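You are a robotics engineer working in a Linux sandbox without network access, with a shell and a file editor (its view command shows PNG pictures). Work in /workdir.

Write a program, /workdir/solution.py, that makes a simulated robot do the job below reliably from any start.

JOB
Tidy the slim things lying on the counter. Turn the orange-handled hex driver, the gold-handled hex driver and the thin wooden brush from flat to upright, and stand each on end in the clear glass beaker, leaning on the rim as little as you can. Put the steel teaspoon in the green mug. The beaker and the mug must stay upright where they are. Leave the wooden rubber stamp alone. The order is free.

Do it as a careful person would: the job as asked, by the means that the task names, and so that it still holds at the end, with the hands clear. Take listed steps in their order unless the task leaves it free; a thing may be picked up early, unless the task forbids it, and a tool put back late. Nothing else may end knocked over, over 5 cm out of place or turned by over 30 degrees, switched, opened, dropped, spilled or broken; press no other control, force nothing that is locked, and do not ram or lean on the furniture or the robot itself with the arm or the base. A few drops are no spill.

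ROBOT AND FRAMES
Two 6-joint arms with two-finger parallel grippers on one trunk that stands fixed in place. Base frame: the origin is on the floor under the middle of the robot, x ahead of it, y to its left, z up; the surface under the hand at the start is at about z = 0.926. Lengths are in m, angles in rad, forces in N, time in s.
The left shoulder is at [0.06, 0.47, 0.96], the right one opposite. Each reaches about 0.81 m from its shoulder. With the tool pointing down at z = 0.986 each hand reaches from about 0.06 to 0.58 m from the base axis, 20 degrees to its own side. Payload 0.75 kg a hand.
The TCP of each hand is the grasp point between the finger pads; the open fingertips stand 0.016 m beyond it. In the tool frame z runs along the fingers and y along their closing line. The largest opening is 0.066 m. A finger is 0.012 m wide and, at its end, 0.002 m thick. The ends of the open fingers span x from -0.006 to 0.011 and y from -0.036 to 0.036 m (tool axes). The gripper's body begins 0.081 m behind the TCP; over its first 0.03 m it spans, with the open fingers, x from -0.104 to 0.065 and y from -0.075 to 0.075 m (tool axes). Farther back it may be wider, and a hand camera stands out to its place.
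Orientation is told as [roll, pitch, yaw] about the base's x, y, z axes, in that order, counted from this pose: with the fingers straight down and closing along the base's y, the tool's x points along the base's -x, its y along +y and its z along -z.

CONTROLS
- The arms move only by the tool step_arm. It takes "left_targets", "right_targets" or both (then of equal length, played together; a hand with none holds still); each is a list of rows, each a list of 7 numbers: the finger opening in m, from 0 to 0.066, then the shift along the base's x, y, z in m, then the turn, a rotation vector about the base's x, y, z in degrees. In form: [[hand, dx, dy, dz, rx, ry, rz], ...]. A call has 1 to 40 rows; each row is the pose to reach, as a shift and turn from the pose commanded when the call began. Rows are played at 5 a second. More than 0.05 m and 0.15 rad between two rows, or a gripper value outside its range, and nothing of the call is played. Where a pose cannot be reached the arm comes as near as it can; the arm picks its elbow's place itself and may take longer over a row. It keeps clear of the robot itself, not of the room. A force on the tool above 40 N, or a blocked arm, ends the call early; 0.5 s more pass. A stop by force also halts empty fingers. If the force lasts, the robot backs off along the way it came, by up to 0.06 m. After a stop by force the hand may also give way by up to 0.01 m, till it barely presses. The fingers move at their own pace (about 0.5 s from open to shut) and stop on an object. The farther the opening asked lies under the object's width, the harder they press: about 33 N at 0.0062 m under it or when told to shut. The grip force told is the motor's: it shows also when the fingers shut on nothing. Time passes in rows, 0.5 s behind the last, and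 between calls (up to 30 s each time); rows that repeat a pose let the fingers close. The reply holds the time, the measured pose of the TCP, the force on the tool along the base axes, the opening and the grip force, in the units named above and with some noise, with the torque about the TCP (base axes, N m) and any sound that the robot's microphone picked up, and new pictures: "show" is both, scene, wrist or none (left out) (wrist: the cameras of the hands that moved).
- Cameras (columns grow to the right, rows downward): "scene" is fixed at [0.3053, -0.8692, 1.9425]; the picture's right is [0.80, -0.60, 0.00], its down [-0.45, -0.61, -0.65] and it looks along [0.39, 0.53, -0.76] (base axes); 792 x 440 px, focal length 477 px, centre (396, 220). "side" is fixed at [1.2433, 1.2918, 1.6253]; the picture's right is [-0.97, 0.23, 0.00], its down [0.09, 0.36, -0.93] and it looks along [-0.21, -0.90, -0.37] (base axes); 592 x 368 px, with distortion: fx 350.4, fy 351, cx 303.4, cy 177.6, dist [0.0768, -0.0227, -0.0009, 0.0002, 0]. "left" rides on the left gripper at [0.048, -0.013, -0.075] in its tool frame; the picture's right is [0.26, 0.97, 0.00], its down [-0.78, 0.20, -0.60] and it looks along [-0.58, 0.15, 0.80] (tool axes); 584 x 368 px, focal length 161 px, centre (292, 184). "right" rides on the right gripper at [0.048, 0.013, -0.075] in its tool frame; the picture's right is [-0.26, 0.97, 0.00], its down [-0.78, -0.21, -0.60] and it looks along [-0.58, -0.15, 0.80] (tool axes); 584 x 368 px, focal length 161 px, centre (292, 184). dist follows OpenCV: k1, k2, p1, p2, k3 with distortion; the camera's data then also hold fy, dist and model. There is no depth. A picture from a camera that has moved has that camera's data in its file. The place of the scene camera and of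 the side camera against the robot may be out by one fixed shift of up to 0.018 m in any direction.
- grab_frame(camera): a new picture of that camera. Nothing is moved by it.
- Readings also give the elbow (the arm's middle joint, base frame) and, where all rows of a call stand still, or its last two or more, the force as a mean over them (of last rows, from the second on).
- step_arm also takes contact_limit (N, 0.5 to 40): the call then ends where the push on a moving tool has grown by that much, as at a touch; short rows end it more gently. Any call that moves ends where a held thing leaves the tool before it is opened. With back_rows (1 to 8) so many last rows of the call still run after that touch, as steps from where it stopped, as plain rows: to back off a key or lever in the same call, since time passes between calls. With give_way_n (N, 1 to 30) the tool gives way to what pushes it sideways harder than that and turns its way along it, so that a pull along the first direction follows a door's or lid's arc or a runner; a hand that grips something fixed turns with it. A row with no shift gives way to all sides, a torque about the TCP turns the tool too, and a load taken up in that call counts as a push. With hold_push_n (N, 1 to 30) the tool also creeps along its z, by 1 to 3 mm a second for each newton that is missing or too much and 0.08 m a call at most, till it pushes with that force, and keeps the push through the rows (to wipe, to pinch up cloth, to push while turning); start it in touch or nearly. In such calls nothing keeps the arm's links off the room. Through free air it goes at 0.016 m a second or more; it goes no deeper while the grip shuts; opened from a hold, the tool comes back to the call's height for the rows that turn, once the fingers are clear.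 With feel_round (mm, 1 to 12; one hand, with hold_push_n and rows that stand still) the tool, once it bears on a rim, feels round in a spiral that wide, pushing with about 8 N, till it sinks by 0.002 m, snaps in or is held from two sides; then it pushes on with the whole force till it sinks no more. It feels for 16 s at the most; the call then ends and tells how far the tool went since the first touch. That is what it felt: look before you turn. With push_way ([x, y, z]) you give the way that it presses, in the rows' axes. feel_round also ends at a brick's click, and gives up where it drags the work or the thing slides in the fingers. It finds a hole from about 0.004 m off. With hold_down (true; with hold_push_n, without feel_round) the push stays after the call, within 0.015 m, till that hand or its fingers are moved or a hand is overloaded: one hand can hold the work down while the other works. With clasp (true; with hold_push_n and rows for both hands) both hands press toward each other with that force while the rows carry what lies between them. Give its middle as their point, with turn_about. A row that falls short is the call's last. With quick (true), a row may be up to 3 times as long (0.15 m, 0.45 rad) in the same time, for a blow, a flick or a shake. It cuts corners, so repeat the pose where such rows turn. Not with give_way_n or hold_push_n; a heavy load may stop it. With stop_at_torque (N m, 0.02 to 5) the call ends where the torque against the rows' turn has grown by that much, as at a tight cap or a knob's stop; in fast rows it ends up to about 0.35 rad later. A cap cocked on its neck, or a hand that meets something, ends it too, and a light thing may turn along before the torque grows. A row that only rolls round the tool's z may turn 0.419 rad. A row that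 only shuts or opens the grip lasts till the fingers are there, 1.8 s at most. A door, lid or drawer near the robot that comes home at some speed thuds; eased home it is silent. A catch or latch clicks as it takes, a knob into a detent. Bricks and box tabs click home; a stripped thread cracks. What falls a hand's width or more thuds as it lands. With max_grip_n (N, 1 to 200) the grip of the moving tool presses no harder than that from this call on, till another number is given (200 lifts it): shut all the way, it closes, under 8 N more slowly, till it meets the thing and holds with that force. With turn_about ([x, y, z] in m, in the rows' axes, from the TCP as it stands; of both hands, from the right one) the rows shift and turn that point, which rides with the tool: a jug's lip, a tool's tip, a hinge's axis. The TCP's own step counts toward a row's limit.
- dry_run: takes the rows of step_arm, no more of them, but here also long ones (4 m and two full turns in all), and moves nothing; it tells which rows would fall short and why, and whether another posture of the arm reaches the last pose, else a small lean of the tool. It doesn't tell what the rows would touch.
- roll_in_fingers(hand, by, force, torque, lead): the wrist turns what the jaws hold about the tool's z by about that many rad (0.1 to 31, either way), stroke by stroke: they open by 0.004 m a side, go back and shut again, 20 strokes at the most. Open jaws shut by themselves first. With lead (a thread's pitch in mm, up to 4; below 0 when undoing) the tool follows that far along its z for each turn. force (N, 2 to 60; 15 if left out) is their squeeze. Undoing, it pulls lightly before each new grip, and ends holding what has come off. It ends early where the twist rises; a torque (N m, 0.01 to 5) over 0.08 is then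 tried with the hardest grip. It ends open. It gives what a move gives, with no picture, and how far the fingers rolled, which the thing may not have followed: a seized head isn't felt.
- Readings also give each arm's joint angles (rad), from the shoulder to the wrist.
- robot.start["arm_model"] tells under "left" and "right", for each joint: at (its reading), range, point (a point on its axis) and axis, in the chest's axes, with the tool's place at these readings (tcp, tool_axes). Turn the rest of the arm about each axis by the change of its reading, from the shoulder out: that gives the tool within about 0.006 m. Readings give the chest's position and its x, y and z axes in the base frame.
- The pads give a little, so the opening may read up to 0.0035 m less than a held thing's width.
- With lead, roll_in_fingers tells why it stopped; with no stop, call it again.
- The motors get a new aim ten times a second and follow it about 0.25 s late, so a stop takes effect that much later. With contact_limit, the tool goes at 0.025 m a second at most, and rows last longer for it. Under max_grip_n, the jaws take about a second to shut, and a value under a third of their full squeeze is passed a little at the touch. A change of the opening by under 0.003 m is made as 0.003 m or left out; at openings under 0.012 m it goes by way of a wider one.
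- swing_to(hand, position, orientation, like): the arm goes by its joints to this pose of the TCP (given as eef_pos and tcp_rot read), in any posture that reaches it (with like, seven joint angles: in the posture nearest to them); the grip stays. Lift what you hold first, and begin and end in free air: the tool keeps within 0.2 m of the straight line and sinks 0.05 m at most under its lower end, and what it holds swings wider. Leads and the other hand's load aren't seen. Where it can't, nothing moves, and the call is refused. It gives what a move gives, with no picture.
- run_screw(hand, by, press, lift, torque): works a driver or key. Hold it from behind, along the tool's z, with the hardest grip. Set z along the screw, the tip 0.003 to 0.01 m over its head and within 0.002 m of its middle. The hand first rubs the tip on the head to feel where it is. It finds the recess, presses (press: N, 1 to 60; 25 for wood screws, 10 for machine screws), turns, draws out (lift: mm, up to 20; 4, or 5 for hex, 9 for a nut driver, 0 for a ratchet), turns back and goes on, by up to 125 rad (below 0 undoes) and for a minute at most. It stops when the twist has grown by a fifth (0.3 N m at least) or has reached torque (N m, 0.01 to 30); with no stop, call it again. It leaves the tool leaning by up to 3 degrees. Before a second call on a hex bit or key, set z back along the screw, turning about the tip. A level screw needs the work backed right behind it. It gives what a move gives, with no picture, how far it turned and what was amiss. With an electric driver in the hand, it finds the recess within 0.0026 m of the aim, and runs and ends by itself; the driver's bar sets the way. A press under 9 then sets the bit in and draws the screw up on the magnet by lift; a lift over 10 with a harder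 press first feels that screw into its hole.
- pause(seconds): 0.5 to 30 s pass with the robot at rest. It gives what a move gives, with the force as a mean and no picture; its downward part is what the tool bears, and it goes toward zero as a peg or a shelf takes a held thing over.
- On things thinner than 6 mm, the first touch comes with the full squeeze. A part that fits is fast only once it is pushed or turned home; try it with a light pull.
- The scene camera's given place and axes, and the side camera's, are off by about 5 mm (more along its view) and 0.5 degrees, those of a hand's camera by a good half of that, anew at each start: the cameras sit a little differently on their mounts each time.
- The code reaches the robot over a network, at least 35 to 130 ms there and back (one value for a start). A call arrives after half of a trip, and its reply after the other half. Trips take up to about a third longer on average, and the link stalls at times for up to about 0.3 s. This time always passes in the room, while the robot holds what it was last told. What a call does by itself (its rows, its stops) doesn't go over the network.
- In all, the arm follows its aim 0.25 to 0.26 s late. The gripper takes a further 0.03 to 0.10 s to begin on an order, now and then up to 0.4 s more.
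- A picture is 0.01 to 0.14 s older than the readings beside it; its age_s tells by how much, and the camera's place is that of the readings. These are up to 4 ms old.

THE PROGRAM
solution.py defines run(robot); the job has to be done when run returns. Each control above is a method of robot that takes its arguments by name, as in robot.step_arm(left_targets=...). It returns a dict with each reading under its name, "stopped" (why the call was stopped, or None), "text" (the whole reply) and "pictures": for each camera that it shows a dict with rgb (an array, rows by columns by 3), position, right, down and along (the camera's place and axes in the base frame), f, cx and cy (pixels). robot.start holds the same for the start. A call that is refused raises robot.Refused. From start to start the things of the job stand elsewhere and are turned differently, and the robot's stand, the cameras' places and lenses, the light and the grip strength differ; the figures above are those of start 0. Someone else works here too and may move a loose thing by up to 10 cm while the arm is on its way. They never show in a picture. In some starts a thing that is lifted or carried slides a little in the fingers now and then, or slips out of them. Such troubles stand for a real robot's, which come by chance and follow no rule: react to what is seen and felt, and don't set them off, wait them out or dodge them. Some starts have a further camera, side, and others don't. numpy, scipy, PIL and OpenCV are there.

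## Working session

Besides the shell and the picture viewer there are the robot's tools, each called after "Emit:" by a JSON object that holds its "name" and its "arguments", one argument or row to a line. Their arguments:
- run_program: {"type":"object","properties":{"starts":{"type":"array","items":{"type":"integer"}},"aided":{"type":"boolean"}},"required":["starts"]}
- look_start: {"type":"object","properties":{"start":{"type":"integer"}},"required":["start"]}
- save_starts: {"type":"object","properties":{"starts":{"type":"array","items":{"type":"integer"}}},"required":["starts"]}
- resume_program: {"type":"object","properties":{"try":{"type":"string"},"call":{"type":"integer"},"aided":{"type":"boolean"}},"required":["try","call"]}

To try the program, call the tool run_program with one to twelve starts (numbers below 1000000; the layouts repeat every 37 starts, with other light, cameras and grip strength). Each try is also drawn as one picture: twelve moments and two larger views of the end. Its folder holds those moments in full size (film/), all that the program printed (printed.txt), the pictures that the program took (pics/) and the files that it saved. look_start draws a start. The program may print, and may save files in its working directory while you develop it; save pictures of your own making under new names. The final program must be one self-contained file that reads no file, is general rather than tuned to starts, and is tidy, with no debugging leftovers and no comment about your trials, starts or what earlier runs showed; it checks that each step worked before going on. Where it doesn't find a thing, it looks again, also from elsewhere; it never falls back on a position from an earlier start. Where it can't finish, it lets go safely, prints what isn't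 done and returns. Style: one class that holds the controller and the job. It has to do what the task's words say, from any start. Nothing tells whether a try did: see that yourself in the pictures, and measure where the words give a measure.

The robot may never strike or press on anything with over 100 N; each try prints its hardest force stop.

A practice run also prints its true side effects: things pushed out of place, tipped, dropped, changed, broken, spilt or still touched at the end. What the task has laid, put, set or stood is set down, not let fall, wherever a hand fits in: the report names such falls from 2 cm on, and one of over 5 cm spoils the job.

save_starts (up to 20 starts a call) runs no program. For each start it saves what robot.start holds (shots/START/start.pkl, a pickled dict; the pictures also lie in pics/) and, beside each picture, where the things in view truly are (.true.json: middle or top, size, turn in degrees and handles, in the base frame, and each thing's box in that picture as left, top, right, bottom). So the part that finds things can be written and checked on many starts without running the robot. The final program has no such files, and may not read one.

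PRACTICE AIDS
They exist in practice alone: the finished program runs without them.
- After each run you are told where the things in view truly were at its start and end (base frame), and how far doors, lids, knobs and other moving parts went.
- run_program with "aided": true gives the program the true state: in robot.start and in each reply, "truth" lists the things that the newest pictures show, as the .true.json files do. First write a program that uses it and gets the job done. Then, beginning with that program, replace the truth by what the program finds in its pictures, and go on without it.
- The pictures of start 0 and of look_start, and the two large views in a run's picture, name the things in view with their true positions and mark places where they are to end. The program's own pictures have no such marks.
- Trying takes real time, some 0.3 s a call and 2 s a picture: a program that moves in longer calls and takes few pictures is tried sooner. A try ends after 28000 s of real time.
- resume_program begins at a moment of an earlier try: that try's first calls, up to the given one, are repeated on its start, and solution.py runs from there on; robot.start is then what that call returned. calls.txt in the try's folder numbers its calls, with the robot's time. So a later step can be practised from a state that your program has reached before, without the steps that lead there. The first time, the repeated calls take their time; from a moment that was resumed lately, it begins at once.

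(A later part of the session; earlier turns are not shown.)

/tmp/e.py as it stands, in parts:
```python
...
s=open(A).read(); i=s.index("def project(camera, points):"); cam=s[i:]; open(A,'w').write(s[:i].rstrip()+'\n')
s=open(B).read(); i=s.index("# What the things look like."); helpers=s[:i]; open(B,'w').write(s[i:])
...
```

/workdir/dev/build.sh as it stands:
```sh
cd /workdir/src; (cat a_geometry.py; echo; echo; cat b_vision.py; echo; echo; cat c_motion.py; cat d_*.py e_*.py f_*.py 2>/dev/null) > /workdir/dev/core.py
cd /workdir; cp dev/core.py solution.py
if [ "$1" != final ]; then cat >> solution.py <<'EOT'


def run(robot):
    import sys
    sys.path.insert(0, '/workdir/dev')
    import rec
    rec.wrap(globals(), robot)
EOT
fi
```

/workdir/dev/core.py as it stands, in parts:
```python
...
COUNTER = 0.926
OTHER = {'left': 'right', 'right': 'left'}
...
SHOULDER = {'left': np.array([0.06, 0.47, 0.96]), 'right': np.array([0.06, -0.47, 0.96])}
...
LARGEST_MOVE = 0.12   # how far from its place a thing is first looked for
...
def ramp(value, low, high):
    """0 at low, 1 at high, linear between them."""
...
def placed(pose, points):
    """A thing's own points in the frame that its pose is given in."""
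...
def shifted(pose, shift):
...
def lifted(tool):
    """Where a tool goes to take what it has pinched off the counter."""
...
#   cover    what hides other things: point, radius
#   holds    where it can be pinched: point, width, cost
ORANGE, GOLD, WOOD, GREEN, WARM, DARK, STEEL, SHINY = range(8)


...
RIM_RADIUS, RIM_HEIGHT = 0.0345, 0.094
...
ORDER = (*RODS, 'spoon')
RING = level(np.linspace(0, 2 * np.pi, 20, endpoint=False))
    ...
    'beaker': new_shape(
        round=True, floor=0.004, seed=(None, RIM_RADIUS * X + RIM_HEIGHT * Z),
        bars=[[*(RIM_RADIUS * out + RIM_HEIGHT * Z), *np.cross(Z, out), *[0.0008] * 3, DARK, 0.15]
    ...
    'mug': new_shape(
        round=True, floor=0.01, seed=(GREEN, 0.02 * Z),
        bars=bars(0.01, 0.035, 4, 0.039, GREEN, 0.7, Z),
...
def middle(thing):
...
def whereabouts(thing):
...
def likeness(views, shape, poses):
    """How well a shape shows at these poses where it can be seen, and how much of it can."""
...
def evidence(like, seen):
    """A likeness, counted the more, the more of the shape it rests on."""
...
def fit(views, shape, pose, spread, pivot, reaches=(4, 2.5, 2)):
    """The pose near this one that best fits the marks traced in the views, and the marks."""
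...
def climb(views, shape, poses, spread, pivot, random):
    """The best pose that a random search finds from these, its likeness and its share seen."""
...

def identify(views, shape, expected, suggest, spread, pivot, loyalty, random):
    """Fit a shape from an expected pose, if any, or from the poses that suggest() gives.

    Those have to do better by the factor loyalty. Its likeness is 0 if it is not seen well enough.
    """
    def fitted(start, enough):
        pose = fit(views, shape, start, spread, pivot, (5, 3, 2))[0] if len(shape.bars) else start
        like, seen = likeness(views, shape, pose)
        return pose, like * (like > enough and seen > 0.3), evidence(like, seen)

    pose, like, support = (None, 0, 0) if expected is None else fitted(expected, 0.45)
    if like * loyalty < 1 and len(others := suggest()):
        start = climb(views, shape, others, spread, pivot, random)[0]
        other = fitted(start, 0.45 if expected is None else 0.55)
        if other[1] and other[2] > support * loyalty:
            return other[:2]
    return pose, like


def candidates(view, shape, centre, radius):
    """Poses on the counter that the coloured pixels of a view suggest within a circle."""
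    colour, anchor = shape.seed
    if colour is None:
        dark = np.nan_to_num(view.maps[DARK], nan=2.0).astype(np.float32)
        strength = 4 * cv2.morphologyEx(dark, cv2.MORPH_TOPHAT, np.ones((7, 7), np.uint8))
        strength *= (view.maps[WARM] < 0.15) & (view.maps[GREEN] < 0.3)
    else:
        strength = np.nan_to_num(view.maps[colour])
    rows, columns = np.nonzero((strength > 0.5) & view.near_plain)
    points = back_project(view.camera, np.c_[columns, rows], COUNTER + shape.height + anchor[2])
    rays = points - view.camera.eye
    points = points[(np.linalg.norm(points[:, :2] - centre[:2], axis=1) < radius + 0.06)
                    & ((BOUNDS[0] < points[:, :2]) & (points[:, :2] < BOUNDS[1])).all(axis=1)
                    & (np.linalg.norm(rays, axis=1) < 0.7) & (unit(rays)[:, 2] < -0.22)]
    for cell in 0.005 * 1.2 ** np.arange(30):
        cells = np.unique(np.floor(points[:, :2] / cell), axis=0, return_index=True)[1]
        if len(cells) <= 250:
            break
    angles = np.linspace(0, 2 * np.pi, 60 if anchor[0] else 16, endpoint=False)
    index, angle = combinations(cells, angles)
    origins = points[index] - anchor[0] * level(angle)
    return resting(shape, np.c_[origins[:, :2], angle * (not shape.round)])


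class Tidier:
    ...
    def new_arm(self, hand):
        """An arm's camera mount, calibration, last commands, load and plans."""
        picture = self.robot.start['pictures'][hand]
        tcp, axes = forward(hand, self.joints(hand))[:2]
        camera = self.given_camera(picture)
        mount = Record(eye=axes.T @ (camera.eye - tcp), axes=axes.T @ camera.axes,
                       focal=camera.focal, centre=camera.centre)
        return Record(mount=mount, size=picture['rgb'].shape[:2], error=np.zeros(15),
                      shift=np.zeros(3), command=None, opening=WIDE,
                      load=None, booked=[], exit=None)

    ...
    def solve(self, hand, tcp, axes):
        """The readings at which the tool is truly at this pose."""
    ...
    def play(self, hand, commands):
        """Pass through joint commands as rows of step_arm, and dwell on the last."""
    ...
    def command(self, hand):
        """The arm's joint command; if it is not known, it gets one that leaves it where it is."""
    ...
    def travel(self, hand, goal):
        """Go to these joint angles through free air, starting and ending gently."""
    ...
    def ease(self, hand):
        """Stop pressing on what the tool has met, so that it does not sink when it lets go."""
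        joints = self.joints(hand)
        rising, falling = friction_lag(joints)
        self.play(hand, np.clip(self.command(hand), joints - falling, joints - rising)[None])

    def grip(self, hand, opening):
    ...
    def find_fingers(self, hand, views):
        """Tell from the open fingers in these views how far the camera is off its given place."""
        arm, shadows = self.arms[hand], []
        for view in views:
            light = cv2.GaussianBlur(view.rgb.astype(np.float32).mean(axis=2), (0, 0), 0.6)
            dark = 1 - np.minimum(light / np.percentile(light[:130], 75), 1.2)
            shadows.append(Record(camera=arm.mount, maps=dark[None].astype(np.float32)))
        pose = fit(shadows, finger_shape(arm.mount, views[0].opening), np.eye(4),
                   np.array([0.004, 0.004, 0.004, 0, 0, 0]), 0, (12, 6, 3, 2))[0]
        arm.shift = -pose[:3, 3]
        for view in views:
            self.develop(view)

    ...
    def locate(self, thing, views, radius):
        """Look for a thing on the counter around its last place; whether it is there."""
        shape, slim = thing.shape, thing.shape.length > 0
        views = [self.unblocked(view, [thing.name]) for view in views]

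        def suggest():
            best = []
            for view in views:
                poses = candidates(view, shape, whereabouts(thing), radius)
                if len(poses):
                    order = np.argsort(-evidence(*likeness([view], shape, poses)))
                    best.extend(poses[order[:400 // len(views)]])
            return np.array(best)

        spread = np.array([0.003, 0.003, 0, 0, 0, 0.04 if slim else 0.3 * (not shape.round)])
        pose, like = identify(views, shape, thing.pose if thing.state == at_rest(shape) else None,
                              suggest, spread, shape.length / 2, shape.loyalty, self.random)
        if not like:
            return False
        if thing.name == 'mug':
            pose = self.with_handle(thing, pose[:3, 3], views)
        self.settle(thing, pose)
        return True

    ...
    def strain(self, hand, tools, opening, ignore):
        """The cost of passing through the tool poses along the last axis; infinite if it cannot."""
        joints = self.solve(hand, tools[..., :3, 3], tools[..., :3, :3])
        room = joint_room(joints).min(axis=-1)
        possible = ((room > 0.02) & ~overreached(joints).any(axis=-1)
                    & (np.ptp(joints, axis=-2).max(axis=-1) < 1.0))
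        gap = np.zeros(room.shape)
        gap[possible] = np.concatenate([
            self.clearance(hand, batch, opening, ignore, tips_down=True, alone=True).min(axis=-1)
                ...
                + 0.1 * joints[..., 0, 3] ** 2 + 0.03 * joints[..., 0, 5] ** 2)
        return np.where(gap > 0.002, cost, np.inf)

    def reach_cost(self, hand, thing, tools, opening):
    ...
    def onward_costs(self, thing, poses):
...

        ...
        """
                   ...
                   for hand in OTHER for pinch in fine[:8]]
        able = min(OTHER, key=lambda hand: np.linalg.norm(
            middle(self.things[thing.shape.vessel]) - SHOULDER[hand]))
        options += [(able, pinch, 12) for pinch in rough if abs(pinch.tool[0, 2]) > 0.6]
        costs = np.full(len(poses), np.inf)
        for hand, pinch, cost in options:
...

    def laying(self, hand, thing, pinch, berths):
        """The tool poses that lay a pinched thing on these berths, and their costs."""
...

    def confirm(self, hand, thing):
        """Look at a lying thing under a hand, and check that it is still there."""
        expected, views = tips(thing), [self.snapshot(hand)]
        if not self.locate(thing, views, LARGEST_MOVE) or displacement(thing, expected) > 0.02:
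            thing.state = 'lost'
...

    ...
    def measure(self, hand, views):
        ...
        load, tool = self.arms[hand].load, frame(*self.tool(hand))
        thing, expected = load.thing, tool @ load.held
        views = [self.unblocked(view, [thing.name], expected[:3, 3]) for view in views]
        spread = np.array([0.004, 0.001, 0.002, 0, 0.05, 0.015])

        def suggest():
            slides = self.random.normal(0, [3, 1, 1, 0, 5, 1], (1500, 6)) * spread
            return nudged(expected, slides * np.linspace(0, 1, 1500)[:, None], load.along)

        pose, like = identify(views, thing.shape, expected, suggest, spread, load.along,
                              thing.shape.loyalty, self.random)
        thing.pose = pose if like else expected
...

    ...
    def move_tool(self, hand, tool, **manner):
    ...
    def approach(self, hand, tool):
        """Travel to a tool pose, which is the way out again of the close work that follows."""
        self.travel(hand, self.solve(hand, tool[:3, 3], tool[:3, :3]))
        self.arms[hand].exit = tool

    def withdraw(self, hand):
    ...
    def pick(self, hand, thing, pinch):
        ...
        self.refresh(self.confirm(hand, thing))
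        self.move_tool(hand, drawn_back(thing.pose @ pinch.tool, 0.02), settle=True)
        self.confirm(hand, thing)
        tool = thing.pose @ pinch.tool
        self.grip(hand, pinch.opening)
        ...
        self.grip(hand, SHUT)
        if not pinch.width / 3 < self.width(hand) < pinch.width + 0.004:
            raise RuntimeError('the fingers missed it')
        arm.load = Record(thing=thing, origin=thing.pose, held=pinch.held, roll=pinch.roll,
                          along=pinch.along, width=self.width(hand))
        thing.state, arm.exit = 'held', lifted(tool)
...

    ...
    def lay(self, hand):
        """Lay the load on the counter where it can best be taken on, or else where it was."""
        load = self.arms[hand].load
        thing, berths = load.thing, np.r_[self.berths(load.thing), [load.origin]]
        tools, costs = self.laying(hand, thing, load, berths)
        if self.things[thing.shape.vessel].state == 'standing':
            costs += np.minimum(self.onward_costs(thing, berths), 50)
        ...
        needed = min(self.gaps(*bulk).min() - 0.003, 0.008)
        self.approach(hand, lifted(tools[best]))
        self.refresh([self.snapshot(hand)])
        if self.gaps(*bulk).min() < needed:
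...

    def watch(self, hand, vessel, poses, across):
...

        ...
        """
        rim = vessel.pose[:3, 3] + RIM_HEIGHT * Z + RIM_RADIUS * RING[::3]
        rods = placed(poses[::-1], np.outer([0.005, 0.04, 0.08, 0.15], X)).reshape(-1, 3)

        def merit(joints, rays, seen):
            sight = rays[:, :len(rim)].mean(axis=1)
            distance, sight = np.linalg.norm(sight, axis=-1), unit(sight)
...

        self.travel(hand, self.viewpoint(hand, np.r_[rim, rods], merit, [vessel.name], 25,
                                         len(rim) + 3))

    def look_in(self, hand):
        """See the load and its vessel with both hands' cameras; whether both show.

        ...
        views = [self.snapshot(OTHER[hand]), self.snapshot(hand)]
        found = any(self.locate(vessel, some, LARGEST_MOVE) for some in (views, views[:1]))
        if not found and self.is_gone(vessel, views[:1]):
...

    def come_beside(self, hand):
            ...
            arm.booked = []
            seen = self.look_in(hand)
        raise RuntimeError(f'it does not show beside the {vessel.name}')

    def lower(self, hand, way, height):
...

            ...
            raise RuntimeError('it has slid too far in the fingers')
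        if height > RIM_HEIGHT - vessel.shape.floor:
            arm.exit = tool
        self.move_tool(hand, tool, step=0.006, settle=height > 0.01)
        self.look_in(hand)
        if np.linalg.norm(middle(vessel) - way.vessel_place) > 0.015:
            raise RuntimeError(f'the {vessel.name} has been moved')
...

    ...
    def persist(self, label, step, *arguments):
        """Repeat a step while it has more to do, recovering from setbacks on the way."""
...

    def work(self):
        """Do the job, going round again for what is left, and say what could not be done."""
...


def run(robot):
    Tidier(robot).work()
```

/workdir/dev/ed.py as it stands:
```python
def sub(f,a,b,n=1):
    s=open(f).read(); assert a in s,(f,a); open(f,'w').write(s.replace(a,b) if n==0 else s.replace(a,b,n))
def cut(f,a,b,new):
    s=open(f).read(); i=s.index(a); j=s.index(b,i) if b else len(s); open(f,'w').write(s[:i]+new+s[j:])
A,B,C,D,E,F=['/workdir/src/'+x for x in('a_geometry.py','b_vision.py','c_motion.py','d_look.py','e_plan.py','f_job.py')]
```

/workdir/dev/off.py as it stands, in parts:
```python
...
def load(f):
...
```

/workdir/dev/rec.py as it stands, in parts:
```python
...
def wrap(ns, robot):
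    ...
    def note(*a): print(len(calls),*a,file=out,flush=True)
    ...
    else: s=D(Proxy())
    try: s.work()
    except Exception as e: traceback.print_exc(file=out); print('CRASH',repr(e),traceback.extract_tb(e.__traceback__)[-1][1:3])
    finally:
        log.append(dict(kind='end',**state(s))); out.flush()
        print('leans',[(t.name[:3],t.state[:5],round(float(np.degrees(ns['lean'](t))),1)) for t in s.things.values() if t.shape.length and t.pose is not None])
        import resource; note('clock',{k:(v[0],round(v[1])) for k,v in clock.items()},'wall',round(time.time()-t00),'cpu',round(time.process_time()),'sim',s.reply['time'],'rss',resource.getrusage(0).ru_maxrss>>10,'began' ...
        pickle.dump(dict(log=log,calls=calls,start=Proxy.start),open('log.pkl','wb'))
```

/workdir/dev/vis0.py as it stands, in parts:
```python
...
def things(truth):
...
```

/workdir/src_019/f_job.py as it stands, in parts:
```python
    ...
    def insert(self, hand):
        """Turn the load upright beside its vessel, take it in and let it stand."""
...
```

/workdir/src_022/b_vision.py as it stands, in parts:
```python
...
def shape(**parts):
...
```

```bash
cd /workdir; cat > /tmp/e1.py <<'E'
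from ed import *
# A: a rival pose has to be clearly seen and clearly better
cut(B,"def identify(","def candidates(",'''def identify(views, shape, expected, suggest, spread, pivot, loyalty, random):
    """Fit a shape from an expected pose, if any, or from the poses that suggest() gives.

    Those have to do better by the factor loyalty. Its likeness is 0 if it is not seen well enough.
    """
    def fitted(start, least_like=0.45, least_seen=0.3):
        pose = fit(views, shape, start, spread, pivot, (5, 3, 2))[0] if len(shape.bars) else start
        like, seen = likeness(views, shape, pose)
        return pose, like * (like > least_like and seen > least_seen), evidence(like, seen)

    pose, like, support = (None, 0, 0) if expected is None else fitted(expected)
    if like * loyalty < 1 and len(others := suggest()):
        start = climb(views, shape, others, spread, pivot, random)[0]
        other = fitted(start) if expected is None else fitted(start, max(0.55, 1.1 * like), 0.5)
        if other[1] and other[2] > support * loyalty:
            return other[:2]
    return pose, like


''')
# B: radius 0 only fits at the known place
sub(D,'''        """Look for a thing on the counter around its last place; whether it is there."""''','''        """Look for a thing on the counter at its last place or within a radius; whether it is there."""''')
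sub(D,'''        """Look for a thing on the counter at its last place or within a radius; whether it is there."""''','''        """Look for a thing on the counter, within a radius of its last place; whether it shows."""''')
sub(D,'''            for view in views:
                poses = candidates(view, shape, whereabouts(thing), radius)
                if len(poses):
                    order''','''            for view in views if radius else ():
                poses = candidates(view, shape, whereabouts(thing), radius)
                if len(poses):
                    order''')
sub(F,'''    def confirm(self, hand, thing):''','''    def confirm(self, hand, thing, radius=LARGEST_MOVE):''')
sub(F,'''if not self.locate(thing, views, LARGEST_MOVE) or displacement''','''if not self.locate(thing, views, radius) or displacement''')
sub(F,'''settle=True)
        self.confirm(hand, thing)
        tool = thing.pose''','''settle=True)
        self.confirm(hand, thing, 0)
        tool = thing.pose''')
sub(F,'''    def look_in(self, hand):''','''    def look_in(self, hand, radius):''')
sub(F,'''found = any(self.locate(vessel, some, LARGEST_MOVE) for''','''found = any(self.locate(vessel, some, radius) for''')
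sub(F,'''seen = self.look_in(hand)''','''seen = self.look_in(hand, LARGEST_MOVE)''')
sub(F,'''        if height > RIM_HEIGHT - vessel.shape.floor:
            arm.exit = tool
        self.move_tool(hand, tool, step=0.006, settle=height > 0.01)
        self.look_in(hand)
''','''        outside = height > RIM_HEIGHT - vessel.shape.floor
        if outside:
            arm.exit = tool
        self.move_tool(hand, tool, step=0.006, settle=height > 0.01)
        self.look_in(hand, LARGEST_MOVE if outside else 0)
''')
# C
sub(E,'''        able = min(OTHER, key=lambda hand: np.linalg.norm(
            middle(self.things[thing.shape.vessel]) - SHOULDER[hand]))
        options += [(able, pinch, 12) for pinch in rough if abs(pinch.tool[0, 2]) > 0.6]
''','''        able, _, least = min(options, key=lambda option: option[2])
        options += [(able, pinch, least + 12) for pinch in rough if abs(pinch.tool[0, 2]) > 0.6]
''')
# E
sub(F,'''held=pinch.held, roll=pinch.roll,
                          along=pinch.along, width=self.width(hand))''','''pinch=pinch, held=pinch.held,
                          width=self.width(hand))''')
sub(F,'''np.linspace(0, 1, 1500)[:, None], load.along)''','''np.linspace(0, 1, 1500)[:, None], pivot)''')
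sub(F,'''suggest, spread, load.along,
                              thing.shape.loyalty, self.random)''','''suggest, spread, pivot,
                              thing.shape.loyalty, self.random)''')
sub(F,'''        thing, expected = load.thing, tool @ load.held
''','''        thing, expected, pivot = load.thing, tool @ load.held, load.pinch.along
''')
sub(F,'''pinch.width / 3 <''','''pinch.width / 4 <''')
sub(F,'''        """Lay the load on the counter where it can best be taken on, or else where it was."""
''','''        """Lay the load on the counter where it can best be taken on, or else where it was.

        If it has tipped in the fingers, the hand comes in higher and the counter turns it back.
        """
''')
sub(F,'''self.laying(hand, thing, load, berths)''','''self.laying(hand, thing, load.pinch, berths)''')
sub(F,'''        self.approach(hand, lifted(tools[best]))
''','''        lowest = placed(tools[best] @ load.held, thing.shape.bulk[:, :3])[:, 2].min()
        self.approach(hand, shifted(lifted(tools[best]), max(COUNTER - lowest, 0) * Z))
''')
# F
sub(C,'''        self.play(hand, np.clip(self.command(hand), joints - falling, joints - rising)[None])
''','''        eased = np.clip(self.command(hand), joints - falling, joints - rising)
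        self.play(hand, np.linspace(self.command(hand), eased, 4)[1:])
''')
# G
sub(C,'''load=None, booked=[], exit=None)''','''load=None, booked=[], exit=None, tried=[])''')
sub(F,'''        self.travel(hand, self.solve(hand, tool[:3, 3], tool[:3, :3]))
        self.arms[hand].exit = tool
''','''        joints = self.solve(hand, tool[:3, 3], tool[:3, :3])
        self.arms[hand].tried.append(joints)
        self.travel(hand, joints)
        self.arms[hand].exit = tool
''')
sub(E,'''        """The cost of passing through the tool poses along the last axis; infinite if it cannot."""
''','''        """The cost of passing through the tool poses along the last axis; infinite if it cannot.

        Postures that were tried before cost more, so that a failure is not simply repeated.
        """
''')
sub(E,'''        return np.where(gap > 0.002, cost, np.inf)
''','''        for tried in self.arms[hand].tried:
            cost += 1.2 * ramp(np.linalg.norm(joints - tried, axis=-1).min(axis=-1), 0.3, 0)
        return np.where(gap > 0.002, cost, np.inf)
''')
# H
sub(B,"round=True, floor=0.004, seed=(None, RIM_RADIUS * X + RIM_HEIGHT * Z),","round=True, floor=0.004, seed=(None, RIM_RADIUS * X + RIM_HEIGHT * Z), hoops=[RIM_HEIGHT],")
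sub(B,"round=True, floor=0.01, seed=(GREEN, 0.02 * Z),","round=True, floor=0.01, seed=(GREEN, 0.02 * Z), hoops=[RIM_HEIGHT, 0.02],")
sub(B,"#   holds    where it can be pinched: point, width, cost\n","#   holds    where it can be pinched: point, width, cost\n#   hoops    the heights at which a vessel's wall has to be in view to tell its place\n")
sub(F,'''        rim = vessel.pose[:3, 3] + RIM_HEIGHT * Z + RIM_RADIUS * RING[::3]
''','''        wall = np.concatenate([middle(vessel) + height * Z + RIM_RADIUS * RING[::3]
                               for height in vessel.shape.hoops])
''')
sub(F,"rays[:, :len(rim)].mean","rays[:, :len(wall)].mean")
sub(F,'''np.r_[rim, rods], merit, [vessel.name], 25,
                                         len(rim) + 3))''','''np.r_[wall, rods], merit, [vessel.name], 25,
                                         len(wall) + 3))''')
# D
cut(F,"    def work(self):","def run(robot)",'''    def undone(self):
        return [thing for thing in map(self.things.get, ORDER)
                if thing.state not in ('standing', 'inside')]

    def doubt(self):
        """Have all that is missing looked for again, and what is left to do, with its vessel."""
        left = [name for thing in self.undone() for name in (thing.name, thing.shape.vessel)]
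        for thing in self.things.values():
            if thing.state == 'missing' or (thing.name in left and thing.state != 'held'):
                thing.state = 'lost'

    def work(self):
        """Do the job, going round again for what is left, and say what could not be done."""
        for rounds_left in (2, 1, 0):
            for name in ORDER:
                self.persist(name, self.advance, self.things[name])
            if rounds_left and self.undone():
                self.doubt()
        self.persist('at the end', self.finish)
        for thing in self.undone():
            print(f'Not done: the {thing.name} is {thing.state}, not in the {thing.shape.vessel}.')


''')
E
PYTHONPATH=dev python /tmp/e1.py; sh dev/build.sh; awk 'length>100' dev/core.py; grep -n "load\.\(roll\|along\)\|\.along" dev/core.py dev/rec.py dev/rp.py; cd dev; OMP_NUM_THREADS=1 timeout 560 python t8.py 2>&1 | head -40
```

```text
dev/core.py:1506:        thing, expected, pivot = load.thing, tool @ load.held, load.pinch.along
dev/rec.py:33:                R=p.pinch.tool[:3,:3]; note('plan',thing.name,p.hand,'%.1f s%.0f p%.0f r%.0f'%(p.cost,p.pinch.along*1e3,np.degrees(np.arcsin(-R[0,2])),np.degrees(np.arctan2(R[1,2],-R[2,2]))),'flip'*int(R[0,0]>0),'shift'*p.shift_first)
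0 l 1.8 | l 0.7 | r 1.5 | r 2.2 0s
1 l 0.3 | l 0.4 | r 1.3 | r 3.1 0s
2 l 3.7 s60 p-10 r0 k0 then l 0.5 | l 0.3 | r 2.3 | r 5.1 s70 p-10 r0 k0 then r 2.1 3s
3 l 2.7 | l 0.6 | r 3.5 | r 2.2 1s
4 l 4.6 | l 0.3 | r 4.5 | r 3.2 0s
5 r 6.4 s122 p40 r0 flip k0 then l 1.7 | l 0.8 | r 1.7 | r 2.2 4s
6 l 1.8 | l 2.1 | r 0.9 | r 5.4 s70 p-10 r0 k0 then r 2.5 2s
7 l 0.5 | l 0.6 | r 1.1 | r 2.2 0s
8 l 2.9 | l 6.3 | r 5.4 s70 p-20 r0 k0 then l 1.4 | r 6.3 s70 p-30 r0 k0 then r 2.6 5s
9 l 0.3 | l 0.4 | r 1.1 | r 2.3 0s
10 l 0.3 | l 0.6 | r 28.1 s123 p-0 r15 k0 then l 14. then l 0.9 | r 5.0 s70 p-0 r0 k0 then r 2.1 5s
11 l 0.3 | l 0.3 | r 12.3 s70 p-10 r-7 k0 then r 2.2 | r 2.9 3s
12 l 3.7 s60 p-20 r-7 k0 then l 0.3 | l 1.4 | r 4.0 s70 p-10 r0 k0 then r 1.0 | r 2.1 4s
13 l 2.7 | l 1.4 | r 6.6 s123 p-0 r-7 flip k0 then l 1.5 | r 6.1 s70 p-30 r-7 flip k0 then r 2.2 5s
14 l 2.7 | l 0.3 | r 1.5 | r 2.2 0s
15 l 4.2 s60 p-20 r-7 flip k0 then l 0.2 | l 0.3 | r 1.2 | r 2.2 3s
16 l 0.8 | l 1.1 | r 5.5 s123 p-20 r0 k0 then r 1.3 | r 5.1 s70 p-10 r0 k0 then r 2.1 4s
17 l 2.0 | l 4.6 s60 p-20 r7 k0 then l 0.9 | r 1.2 | r 5.0 s70 p-10 r0 k0 then r 2.1 4s
18 l 0.3 | l 0.3 | r 1.1 | r 2.3 1s
19 l 5.1 | l 2.1 | r 3.8 s70 p-10 r0 k0 then r 0.8 | r 3.6 4s
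20 l 0.5 | l 0.3 | r 9.9 s40 p-36 r-20 k25 then r 1.6 | r 2.2 2s
21 l 7.4 s60 p-36 r-20 k25 then r 1.6 | l 2.7 | r 1.6 | r 4.0 3s
22 l 5.0 | l 2.2 | NONE | r 7.6 s70 p24 r20 flip k-25 then r 2.2 3s
23 l 0.7 | l 0.4 | r 0.8 | r 5.0 s70 p-10 r0 k0 then r 2.1 3s
24 l 1.2 | l 0.3 | r 1.5 | r 3.0 1s
25 l 0.5 | l 0.7 | r 7.6 s123 p27 r14 flip k-25 then l 1.1 | r 2.3 3s
26 r 7.0 | l 4.9 s60 p-20 r0 k0 then r 0.6 | r 5.8 s70 p-18 r9 k-25 then r 0.9 | r 3.2 6s
27 l 3.6 | l 1.5 | r 0.9 | r 5.1 s70 p-10 r0 k0 then r 2.1 2s
28 l 0.7 | l 0.3 | r 2.5 | r 2.3 0s
29 l 1.8 | l 0.3 | r 1.9 | r 2.3 0s
30 l 0.4 | l 0.8 | l 9.3 s40 p-36 r-20 k25 then l 0.8 | r 5.9 s70 p-10 r-15 flip k0 then r 2.2 3s
31 r 3.4 s60 p-10 r-7 k0 then r 0.2 | r 4.1 | r 3.0 | r 2.2 2s
32 r 1.8 | l 4.9 s60 p-10 r7 k0 then l 1.4 | r 1.1 | r 2.2 3s
33 l 2.0 | l 4.5 s60 p-20 r7 k0 then l 0.7 | r 1.4 | ? 1s
34 l 4.5 | l 1.4 | r 1.0 | r 2.3 0s
35 r 4.2 | l 3.2 | r 0.9 | r 2.3 3s
36 l 4.0 s60 p-20 r-7 k0 then l 0.4 | l 0.3 | r 1.0 | r 2.2 2s
```

```bash
cd /workdir; python - <<'E'
import sys; sys.path.insert(0,'dev')
from ed import *
R='/workdir/dev/rec.py'
sub(R,"CAP=650","CAP=700; EXTRA=True")
sub(R,"    try: s.work()\n","""    try:
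        s.work()
        if EXTRA and len(calls)<420:
            old={n:s.things[n].pose.copy() for n in ('beaker','mug')}; note('EXTRA')
            for n in old: s.things[n].state='lost'
            s.persist('extra',s.finish); print('refound',[(n,s.things[n].state,((s.things[n].pose-p)[:2,3]*1e3).round(1).tolist()) for n,p in old.items()])
""")
E
sh dev/build.sh; rm -rf src_024; cp -r src src_024
```

```text
(no output)
```

Emit:
{"name": "run_program", "arguments": {
  "starts": [68,64,71,72,73,74,75,76,77,78,79,80]
}}

```text
start 68: the program ran to its end; ended at 691 s after 380 calls; force stops 1, the hardest at 40 N; side effects: none; picture: runs/024_start68/film.png
truly, at the start (base frame, m): hex driver middle [0.583, -0.294, 0.934], turned -89.0 degrees; lab beaker middle [0.686, -0.397, 0.973], turned 81.0 degrees; phone stand middle [1.969, -0.661, 0.936], turned 91.0 degrees; hex driver middle [0.698, -0.201, 0.934], turned 54.0 degrees; lacquer brush middle [0.526, -0.57, 0.931], turned 7.0 degrees; teaspoon middle [0.485, -0.677, 0.933], turned 59.0 degrees; mug middle [0.536, -0.406, 0.973], turned 44.0 degrees
truly, at the end (base frame, m): hex driver middle [0.693, -0.412, 1.012], turned -60.0 degrees; lab beaker middle [0.686, -0.397, 0.973], turned 81.0 degrees; phone stand middle [1.969, -0.661, 0.936], turned 91.0 degrees; hex driver middle [0.697, -0.382, 1.012], turned -111.0 degrees; lacquer brush middle [0.671, -0.398, 1.01], turned -146.0 degrees; teaspoon middle [0.527, -0.395, 0.998], turned -96.0 degrees; mug middle [0.536, -0.406, 0.973], turned 44.0 degrees
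154 gold driver: the right arm stopped (right hand): the force on the tool passed its limit at 40 N (the readings are from after the stop); the commanded 
235 brush: it is not where it was
250 brush: it is not where it was
refound [('beaker', 'standing', [1.1, -1.7]), ('mug', 'standing', [1.2, -1.1])]
leans [('ora', 'stand', 1.1), ('gol', 'stand', 0.6), ('bru', 'stand', 0.5), ('spo', 'insid', 0.6)]

start 64: the program ran to its end; ended at 699 s after 394 calls; force stops 1, the hardest at 40 N; side effects: none; picture: runs/024_start64/film.png
truly, at the start (base frame, m): hex driver middle [0.669, 0.11, 0.934], turned 47.0 degrees; lab beaker middle [0.533, 0.009, 0.973], turned -96.0 degrees; phone stand middle [1.961, -0.311, 0.936], turned -89.0 degrees; hex driver middle [0.56, 0.283, 0.934], turned 78.0 degrees; lacquer brush middle [0.551, -0.188, 0.931], turned 173.0 degrees; teaspoon middle [0.59, -0.377, 0.933], turned -128.0 degrees; mug middle [0.569, -0.093, 0.973], turned -5.0 degrees
truly, at the end (base frame, m): hex driver middle [0.549, 0.004, 1.012], turned -156.0 degrees; lab beaker middle [0.532, 0.011, 0.973], turned -96.0 degrees; phone stand middle [1.961, -0.311, 0.936], turned -89.0 degrees; hex driver middle [0.526, 0.028, 1.012], turned -131.0 degrees; lacquer brush middle [0.519, -0.003, 1.01], turned -87.0 degrees; teaspoon middle [0.531, -0.09, 0.996], turned -7.0 degrees; mug middle [0.569, -0.093, 0.973], turned -5.0 degrees
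truly, parts that move: counter cabinet first top drawer slides from 0 (shut) to 380 (open) mm: 0 at the start, 0 to 0 on the way, 0 at the end
64 orange driver: the left arm stopped (left hand): the force on the tool passed its limit at 40 N (the readings are from after the stop); the commanded 
85 orange driver: it is not where it was
280 spoon: it has slipped out of the fingers
336 spoon: it has slipped out of the fingers
339 spoon: the right arm stopped in row 28 (right hand): the held thing left the tool; the commanded pose is now the measured one
refound [('beaker', 'standing', [-0.7, -0.2]), ('mug', 'standing', [-3.4, 4.1])]
leans [('ora', 'stand', 0.4), ('gol', 'stand', 0.4), ('bru', 'stand', 0.8), ('spo', 'insid', 0.1)]

start 71: the program ran to its end; ended at 449 s after 247 calls; force stops 0; side effects: none; picture: runs/024_start71/film.png
truly, at the start (base frame, m): hex driver middle [0.522, 0.142, 0.934], turned -90.0 degrees; lab beaker middle [0.467, 0.074, 0.973], turned -160.0 degrees; phone stand middle [1.788, -0.42, 0.936], turned -104.0 degrees; hex driver middle [0.522, 0.307, 0.934], turned -70.0 degrees; lacquer brush middle [0.457, -0.186, 0.931], turned 160.0 degrees; teaspoon middle [0.547, -0.32, 0.933], turned 42.0 degrees; mug middle [0.505, -0.069, 0.973], turned 17.0 degrees
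truly, at the end (base frame, m): hex driver middle [0.483, 0.073, 1.012], turned 169.0 degrees; lab beaker middle [0.467, 0.074, 0.973], turned -160.0 degrees; phone stand middle [1.788, -0.42, 0.936], turned -104.0 degrees; hex driver middle [0.459, 0.089, 1.012], turned -111.0 degrees; lacquer brush middle [0.456, 0.06, 1.01], turned -116.0 degrees; teaspoon middle [0.509, -0.083, 0.998], turned 157.0 degrees; mug middle [0.505, -0.069, 0.973], turned 17.0 degrees
refound [('beaker', 'standing', [0.4, -0.3]), ('mug', 'standing', [2.7, 2.6])]
leans [('ora', 'stand', 1.3), ('gol', 'stand', 1.3), ('bru', 'stand', 1.1), ('spo', 'insid', 0.6)]

start 72: the program ran to its end; ended at 649 s after 333 calls; force stops 0; side effects: none; picture: runs/024_start72/film.png
truly, at the start (base frame, m): hex driver middle [0.453, -0.046, 0.934], turned 7.0 degrees; lab beaker middle [0.557, -0.081, 0.973], turned 166.0 degrees; phone stand middle [1.933, -0.438, 0.936], turned 170.0 degrees; hex driver middle [0.577, 0.187, 0.934], turned 75.0 degrees; lacquer brush middle [0.441, -0.454, 0.931], turned -83.0 degrees; teaspoon middle [0.542, -0.474, 0.933], turned -42.0 degrees; mug middle [0.545, -0.211, 0.973], turned -80.0 degrees
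truly, at the end (base frame, m): hex driver middle [0.57, -0.088, 1.012], turned -73.0 degrees; lab beaker middle [0.557, -0.081, 0.973], turned 166.0 degrees; phone stand middle [1.933, -0.438, 0.936], turned 170.0 degrees; hex driver middle [0.555, -0.064, 1.012], turned -156.0 degrees; lacquer brush middle [0.544, -0.092, 1.01], turned -150.0 degrees; teaspoon middle [0.546, -0.17, 0.998], turned -95.0 degrees; mug middle [0.545, -0.211, 0.973], turned -80.0 degrees
80 orange driver: it is not where it was
152 gold driver: no way into the beaker
167 gold driver: it is not where it was
232 brush: it has slipped out of the fingers
refound [('beaker', 'standing', [-2.8, -1.9]), ('mug', 'standing', [1.7, -0.9])]
leans [('ora', 'stand', 0.6), ('gol', 'stand', 0.9), ('bru', 'stand', 1.3), ('spo', 'insid', 0.8)]

start 73: the program ran to its end; ended at 491 s after 272 calls; force stops 0; side effects: none; picture: runs/024_start73/film.png
truly, at the start (base frame, m): hex driver middle [0.586, 0.157, 0.934], turned -123.0 degrees; lab beaker middle [0.528, 0.041, 0.973], turned -28.0 degrees; phone stand middle [1.892, -0.312, 0.936], turned 35.0 degrees; hex driver middle [0.449, 0.273, 0.934], turned 1.0 degrees; lacquer brush middle [0.501, -0.21, 0.931], turned 179.0 degrees; teaspoon middle [0.42, -0.273, 0.933], turned -25.0 degrees; mug middle [0.592, -0.089, 0.973], turned 96.0 degrees
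truly, at the end (base frame, m): hex driver middle [0.545, 0.037, 1.012], turned -146.0 degrees; lab beaker middle [0.525, 0.044, 0.973], turned -27.0 degrees; phone stand middle [1.892, -0.312, 0.936], turned 35.0 degrees; hex driver middle [0.516, 0.059, 1.012], turned -106.0 degrees; lacquer brush middle [0.521, 0.026, 1.01], turned 156.0 degrees; teaspoon middle [0.603, -0.085, 0.998], turned -99.0 degrees; mug middle [0.592, -0.089, 0.973], turned 96.0 degrees
refound [('beaker', 'standing', [1.6, -0.3]), ('mug', 'standing', [-2.4, 0.7])]
leans [('ora', 'stand', 0.4), ('gol', 'stand', 1.5), ('bru', 'stand', 1.2), ('spo', 'insid', 0.7)]

start 74: the program ran to its end; ended at 459 s after 243 calls; force stops 0; side effects: none; picture: runs/024_start74/film.png
truly, at the start (base frame, m): hex driver middle [0.569, 0.173, 0.934], turned 116.0 degrees; lab beaker middle [0.531, 0.065, 0.973], turned 107.0 degrees; phone stand middle [1.922, -0.459, 0.936], turned 171.0 degrees; hex driver middle [0.559, 0.346, 0.934], turned 87.0 degrees; lacquer brush middle [0.488, -0.171, 0.931], turned -165.0 degrees; teaspoon middle [0.476, -0.318, 0.933], turned -44.0 degrees; mug middle [0.447, -0.069, 0.973], turned 177.0 degrees
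truly, at the end (base frame, m): hex driver middle [0.549, 0.065, 1.012], turned -91.0 degrees; lab beaker middle [0.531, 0.065, 0.973], turned 107.0 degrees; phone stand middle [1.922, -0.459, 0.936], turned 171.0 degrees; hex driver middle [0.529, 0.084, 1.012], turned -157.0 degrees; lacquer brush middle [0.517, 0.053, 1.01], turned -112.0 degrees; teaspoon middle [0.416, -0.086, 0.997], turned -79.0 degrees; mug middle [0.404, -0.108, 0.973], turned -180.0 degrees
truly, parts that move: counter cabinet first top drawer slides from 0 (shut) to 380 (open) mm: 0 at the start, 0 to 0 on the way, 0 at the end
refound [('beaker', 'standing', [-0.4, -1.3]), ('mug', 'standing', [-38.0, 1.6])]
leans [('ora', 'stand', 2.5), ('gol', 'stand', 0.5), ('bru', 'stand', 0.8), ('spo', 'insid', 0.6)]

start 75: the program ran to its end; ended at 477 s after 249 calls; force stops 0; side effects: none; picture: runs/024_start75/film.png
truly, at the start (base frame, m): hex driver middle [0.455, 0.2, 0.934], turned 84.0 degrees; lab beaker middle [0.511, 0.083, 0.973], turned 15.0 degrees; phone stand middle [1.913, -0.278, 0.936], turned -170.0 degrees; hex driver middle [0.499, 0.301, 0.934], turned 49.0 degrees; lacquer brush middle [0.473, -0.177, 0.931], turned -167.0 degrees; teaspoon middle [0.532, -0.298, 0.933], turned -93.0 degrees; mug middle [0.487, -0.058, 0.973], turned -8.0 degrees
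truly, at the end (base frame, m): hex driver middle [0.532, 0.081, 1.012], turned -149.0 degrees; lab beaker middle [0.511, 0.083, 0.973], turned 15.0 degrees; phone stand middle [1.913, -0.278, 0.936], turned -170.0 degrees; hex driver middle [0.509, 0.097, 1.012], turned -150.0 degrees; lacquer brush middle [0.502, 0.071, 1.01], turned 160.0 degrees; teaspoon middle [0.493, -0.057, 0.998], turned 168.0 degrees; mug middle [0.487, -0.058, 0.973], turned -8.0 degrees
truly, parts that move: counter cabinet first top drawer slides from 0 (shut) to 380 (open) mm: 0 at the start, 0 to 0 on the way, 0 at the end
138 brush: it has slipped out of the fingers
148 brush: it is not where it was
refound [('beaker', 'standing', [1.3, 0.0]), ('mug', 'standing', [-0.6, -0.2])]
leans [('ora', 'stand', 0.7), ('gol', 'stand', 0.4), ('bru', 'stand', 0.8), ('spo', 'insid', 0.5)]

start 76: the program ran to its end; ended at 646 s after 343 calls; force stops 0; side effects: none; picture: runs/024_start76/film.png
truly, at the start (base frame, m): hex driver middle [0.459, 0.055, 0.934], turned -150.0 degrees; lab beaker middle [0.587, 0.052, 0.973], turned -21.0 degrees; phone stand middle [1.91, -0.377, 0.936], turned 91.0 degrees; hex driver middle [0.533, 0.299, 0.934], turned 146.0 degrees; lacquer brush middle [0.486, -0.238, 0.931], turned -27.0 degrees; teaspoon middle [0.552, -0.321, 0.933], turned 178.0 degrees; mug middle [0.584, -0.103, 0.973], turned -78.0 degrees
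truly, at the end (base frame, m): hex driver middle [0.599, 0.046, 1.012], turned -105.0 degrees; lab beaker middle [0.588, 0.052, 0.973], turned -21.0 degrees; phone stand middle [1.91, -0.377, 0.936], turned 91.0 degrees; hex driver middle [0.588, 0.066, 1.012], turned -150.0 degrees; lacquer brush middle [0.566, 0.043, 1.01], turned -157.0 degrees; teaspoon middle [0.604, -0.088, 0.998], turned 175.0 degrees; mug middle [0.584, -0.103, 0.973], turned -78.0 degrees
truly, parts that move: counter cabinet first top drawer slides from 0 (shut) to 380 (open) mm: 0 at the start, 0 to 0 on the way, 0 at the end
127 gold driver: it is not where it was
refound [('beaker', 'missing', [0.0, 0.0]), ('mug', 'standing', [-3.2, 3.8])]
leans [('ora', 'stand', 0.7), ('gol', 'stand', 0.9), ('bru', 'stand', 4.3), ('spo', 'insid', 0.6)]

start 77: the program ran to its end; ended at 558 s after 296 calls; force stops 0; side effects: none; picture: runs/024_start77/film.png
truly, at the start (base frame, m): hex driver middle [0.468, 0.131, 0.934], turned 40.0 degrees; lab beaker middle [0.602, 0.019, 0.973], turned -152.0 degrees; phone stand middle [1.868, -0.408, 0.936], turned 82.0 degrees; hex driver middle [0.545, 0.375, 0.934], turned 3.0 degrees; lacquer brush middle [0.492, -0.12, 0.931], turned 177.0 degrees; teaspoon middle [0.498, -0.233, 0.933], turned 117.0 degrees; mug middle [0.478, -0.023, 0.973], turned -106.0 degrees
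truly, at the end (base frame, m): hex driver middle [0.616, 0.011, 1.012], turned -149.0 degrees; lab beaker middle [0.603, 0.017, 0.973], turned -152.0 degrees; phone stand middle [1.868, -0.408, 0.936], turned 82.0 degrees; hex driver middle [0.601, 0.034, 1.012], turned -149.0 degrees; lacquer brush middle [0.59, 0.006, 1.01], turned -120.0 degrees; teaspoon middle [0.481, 0.019, 0.999], turned -82.0 degrees; mug middle [0.478, -0.023, 0.973], turned -106.0 degrees
90 orange driver: it cannot be lined up
refound [('beaker', 'standing', [0.2, 1.2]), ('mug', 'standing', [6.3, -2.8])]
leans [('ora', 'stand', 0.7), ('gol', 'stand', 0.9), ('bru', 'stand', 1.2), ('spo', 'insid', 0.3)]

start 78: the program ran to its end; ended at 514 s after 277 calls; force stops 0; side effects: none; picture: runs/024_start78/film.png
truly, at the start (base frame, m): hex driver middle [0.487, 0.103, 0.934], turned -99.0 degrees; lab beaker middle [0.444, 0.019, 0.973], turned 90.0 degrees; phone stand middle [1.795, -0.438, 0.936], turned 40.0 degrees; hex driver middle [0.435, 0.206, 0.934], turned 129.0 degrees; lacquer brush middle [0.496, -0.194, 0.931], turned 11.0 degrees; teaspoon middle [0.486, -0.336, 0.933], turned -139.0 degrees; mug middle [0.568, -0.1, 0.973], turned -13.0 degrees
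truly, at the end (base frame, m): hex driver middle [0.461, 0.015, 1.012], turned 160.0 degrees; lab beaker middle [0.444, 0.019, 0.973], turned 90.0 degrees; phone stand middle [1.795, -0.438, 0.936], turned 40.0 degrees; hex driver middle [0.437, 0.037, 1.012], turned -113.0 degrees; lacquer brush middle [0.436, 0.006, 1.01], turned 74.0 degrees; teaspoon middle [0.566, -0.074, 0.999], turned -113.0 degrees; mug middle [0.568, -0.1, 0.973], turned -13.0 degrees
208 spoon: no way into the mug
refound [('beaker', 'missing', [0.0, 0.0]), ('mug', 'standing', [-2.1, 0.6])]
leans [('ora', 'stand', 1.1), ('gol', 'stand', 0.5), ('bru', 'stand', 1.1), ('spo', 'insid', 0.4)]

start 79: the program ran to its end; ended at 526 s after 258 calls; force stops 0; side effects: none; picture: runs/024_start79/film.png
truly, at the start (base frame, m): hex driver middle [0.53, 0.034, 0.934], turned 167.0 degrees; lab beaker middle [0.611, 0.013, 0.973], turned 94.0 degrees; phone stand middle [1.778, -0.446, 0.936], turned -51.0 degrees; hex driver middle [0.527, 0.3, 0.934], turned -29.0 degrees; lacquer brush middle [0.457, -0.225, 0.931], turned -179.0 degrees; teaspoon middle [0.484, -0.362, 0.933], turned 59.0 degrees; mug middle [0.622, -0.137, 0.973], turned -173.0 degrees
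truly, at the end (base frame, m): hex driver middle [0.626, 0.008, 1.012], turned -70.0 degrees; lab beaker middle [0.611, 0.013, 0.973], turned 94.0 degrees; phone stand middle [1.778, -0.446, 0.936], turned -51.0 degrees; hex driver middle [0.608, 0.031, 1.012], turned -151.0 degrees; lacquer brush middle [0.599, 0.003, 1.01], turned -156.0 degrees; teaspoon middle [0.653, -0.114, 0.999], turned -118.0 degrees; mug middle [0.622, -0.137, 0.973], turned -173.0 degrees
truly, parts that move: counter cabinet first top drawer slides from 0 (shut) to 380 (open) mm: 0 at the start, 0 to 0 on the way, 0 at the end
54 orange driver: it is not where it was
refound [('beaker', 'standing', [1.3, 2.3]), ('mug', 'standing', [-0.1, 2.3])]
leans [('ora', 'stand', 0.2), ('gol', 'stand', 0.6), ('bru', 'stand', 2.1), ('spo', 'insid', 0.5)]

start 80: the program ran to its end; ended at 596 s after 346 calls; force stops 1, the hardest at 40 N; side effects: none; picture: runs/024_start80/film.png
truly, at the start (base frame, m): hex driver middle [0.58, 0.165, 0.934], turned 138.0 degrees; lab beaker middle [0.549, -0.005, 0.973], turned -99.0 degrees; phone stand middle [1.846, -0.341, 0.936], turned 135.0 degrees; hex driver middle [0.562, 0.324, 0.934], turned -148.0 degrees; lacquer brush middle [0.538, -0.176, 0.931], turned -169.0 degrees; teaspoon middle [0.584, -0.33, 0.933], turned -152.0 degrees; mug middle [0.673, -0.09, 0.973], turned -7.0 degrees
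truly, at the end (base frame, m): hex driver middle [0.567, -0.011, 1.012], turned -112.0 degrees; lab beaker middle [0.549, -0.005, 0.973], turned -99.0 degrees; phone stand middle [1.846, -0.341, 0.936], turned 135.0 degrees; hex driver middle [0.551, 0.006, 1.012], turned -112.0 degrees; lacquer brush middle [0.542, -0.023, 1.009], turned 48.0 degrees; teaspoon middle [0.668, -0.07, 0.997], turned -112.0 degrees; mug middle [0.673, -0.09, 0.973], turned -6.0 degrees
123 gold driver: the left arm stopped (left hand): the force on the tool passed its limit at 40 N (the readings are from after the stop); the commanded po
refound [('beaker', 'standing', [0.1, -0.2]), ('mug', 'standing', [-1.6, 3.3])]
leans [('ora', 'stand', 1.2), ('gol', 'stand', 0.6), ('bru', 'stand', 0.6), ('spo', 'insid', 0.7)]
```

```bash
cd /workdir; awk '$1>=318 && $1<=352' runs/024_start64/trace.txt | cut -c1-200; echo ------; grep -n "locate mug" runs/024_start74/trace.txt | cut -c1-160; echo -----; awk '/EXTRA/{f=1} f' runs/024_start76/trace.txt | cut -c1-160;  awk '/EXTRA/{f=1} f' runs/024_start78/trace.txt | cut -c1-160
```

```text
318 grip right 0.026 0.0259 tipz 53.1
324 #184 locate spoon True [] [ 0.5573 -0.4275  0.933 ] [-0.376  0.927  0.   ]
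326 glide right [ 0.516 -0.326  0.962] err [ 0.6 -0.   3.7] [ 0.1 -0.6  0. ] tipz 24.4 F [6.4, 1.4, -3.8]
327 #186 locate spoon True [] [ 0.5569 -0.4276  0.933 ] [-0.373  0.928  0.   ]
328 grip right 0.017 0.017 tipz 25.3
330 glide right [ 0.518 -0.33   0.947] err [0.8 0.1 1.2] [ 0.1 -0.3 -0.1] tipz 6.3 F [0.6, 0.4, -7.9]
332 glide right [ 0.518 -0.331  0.94 ] err [1.  1.1 2.5] [ 0.1 -0.5  0. ] tipz 0.8 F [2.1, 2.4, 8.8]
333 grip right 0.0 0.0066 tipz 0.9
334 glide right [ 0.516 -0.326  0.987] err [0.2 0.3 0.8] [ 0.1 -0.2 -0.4] tipz 46.4 F [1.2, -0.5, -7.6]
336 PRINT spoon: it has slipped out of the fingers
338 #188 locate spoon True [] [ 0.4091 -0.0525  0.933 ] [ 1.   -0.02  0.  ]
339 PRINT spoon: the right arm stopped in row 28 (right hand): the held thing left the tool; the commanded pose is now the measured one
342 #190 locate spoon True [] [ 0.4411 -0.1003  0.933 ] [-0.964  0.266  0.   ]
344 #192 locate spoon True [] [ 0.4348 -0.098   0.933 ] [-0.896  0.445  0.   ]
346 #194 locate spoon True [] [ 0.4335 -0.106   0.933 ] [-0.848  0.53   0.   ]
346 plan spoon right 2.2 s98 p15 r0  
347 grip left 0.066 0.0656 tipz 277.3
348 grip right 0.026 0.0259 tipz 136.6
350 #196 locate spoon True [] [ 0.4389 -0.0985  0.933 ] [-0.903  0.43   0.   ]
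352 glide right [ 0.34  -0.051  0.962] err [-0.5 -0.6 -3.1] [0.1 0.2 0. ] tipz 17.5 F [-1.6, -1.4, 3.1]
------
1:24 #6 locate mug True [] [ 0.4548 -0.0746  0.926 ] [-0.991  0.131  0.   ]
4:44 #17 locate mug True [] [ 0.4598 -0.068   0.926 ] [-0.991  0.131  0.   ]
95:156 #111 locate mug True [] [ 0.4168 -0.1071  0.926 ] [-0.991  0.131  0.   ]
134:216 #147 locate mug True [] [ 0.4145 -0.1065  0.926 ] [-1.  0.  0.]
137:220 #151 locate mug True [] [ 0.4141 -0.1068  0.926 ] [-1.  0.  0.]
139:223 #154 locate mug True [] [ 0.4139 -0.1071  0.926 ] [-1.  0.  0.]
142:227 #156 locate mug True [] [ 0.4141 -0.107   0.926 ] [-1.  0.  0.]
147:238 #164 locate mug True [] [ 0.4155 -0.1018  0.926 ] [-1.  0.  0.]
148:240 #166 locate mug True [] [ 0.3826 -0.1212  0.926 ] [0.609 0.793 0.   ]
149:242 #168 locate mug True [] [ 0.3762 -0.1055  0.926 ] [-1.  0.  0.]
-----
309 EXTRA
311 #187 locate beaker False [] [0.5835 0.0497 0.926 ] [1. 0. 0.]
314 #189 locate beaker False [] [0.5835 0.0497 0.926 ] [1. 0. 0.]
317 #191 locate beaker False [] [0.5835 0.0497 0.926 ] [1. 0. 0.]
321 #193 locate beaker False [] [0.5835 0.0497 0.926 ] [1. 0. 0.]
324 #195 locate beaker True [] [ 0.6328 -0.0584  0.926 ] [1. 0. 0.]
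327 #197 locate beaker False [] [0.5835 0.0497 0.926 ] [1. 0. 0.]
329 #199 locate beaker False [] [0.5835 0.0497 0.926 ] [1. 0. 0.]
332 #201 locate beaker False [] [0.5835 0.0497 0.926 ] [1. 0. 0.]
334 #203 locate mug True [] [ 0.617  -0.1187  0.926 ] [-0.991  0.131  0.   ]
336 #205 locate mug True [] [ 0.5919 -0.1016  0.926 ] [0.991 0.131 0.   ]
339 #207 locate mug True [] [ 0.5711 -0.0822  0.926 ] [ 0.259 -0.966  0.   ]
342 #209 locate mug True [] [ 0.5726 -0.0833  0.926 ] [ 0.259 -0.966  0.   ]
343 clock {'swing_to': (32, 163), 'step_arm': (207, 2523), 'grab_frame': (104, 186)} wall 2933 cpu 60 sim 646.0 rss 273 began 11:52:33
250 EXTRA
252 #146 locate beaker True [] [0.4407 0.0217 0.926 ] [1. 0. 0.]
255 #148 locate beaker True [] [0.4396 0.0205 0.926 ] [1. 0. 0.]
257 #150 locate beaker True [] [ 0.5481 -0.2766  0.926 ] [1. 0. 0.]
260 #152 locate beaker False [] [0.4429 0.021  0.926 ] [1. 0. 0.]
262 #154 locate beaker False [] [0.4429 0.021  0.926 ] [1. 0. 0.]
264 #156 locate beaker False [] [0.4429 0.021  0.926 ] [1. 0. 0.]
266 #158 locate beaker False [] [0.4429 0.021  0.926 ] [1. 0. 0.]
269 #160 locate beaker True [] [ 0.4424 -0.5441  0.926 ] [1. 0. 0.]
274 #162 locate mug True [] [ 0.5481 -0.0948  0.926 ] [ 0.966 -0.259  0.   ]
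276 #164 locate mug True [] [ 0.5484 -0.0949  0.926 ] [ 0.966 -0.259  0.   ]
277 clock {'swing_to': (33, 150), 'step_arm': (159, 2099), 'grab_frame': (85, 143)} wall 2444 cpu 52 sim 513.9 rss 258 began 11:52:34
```

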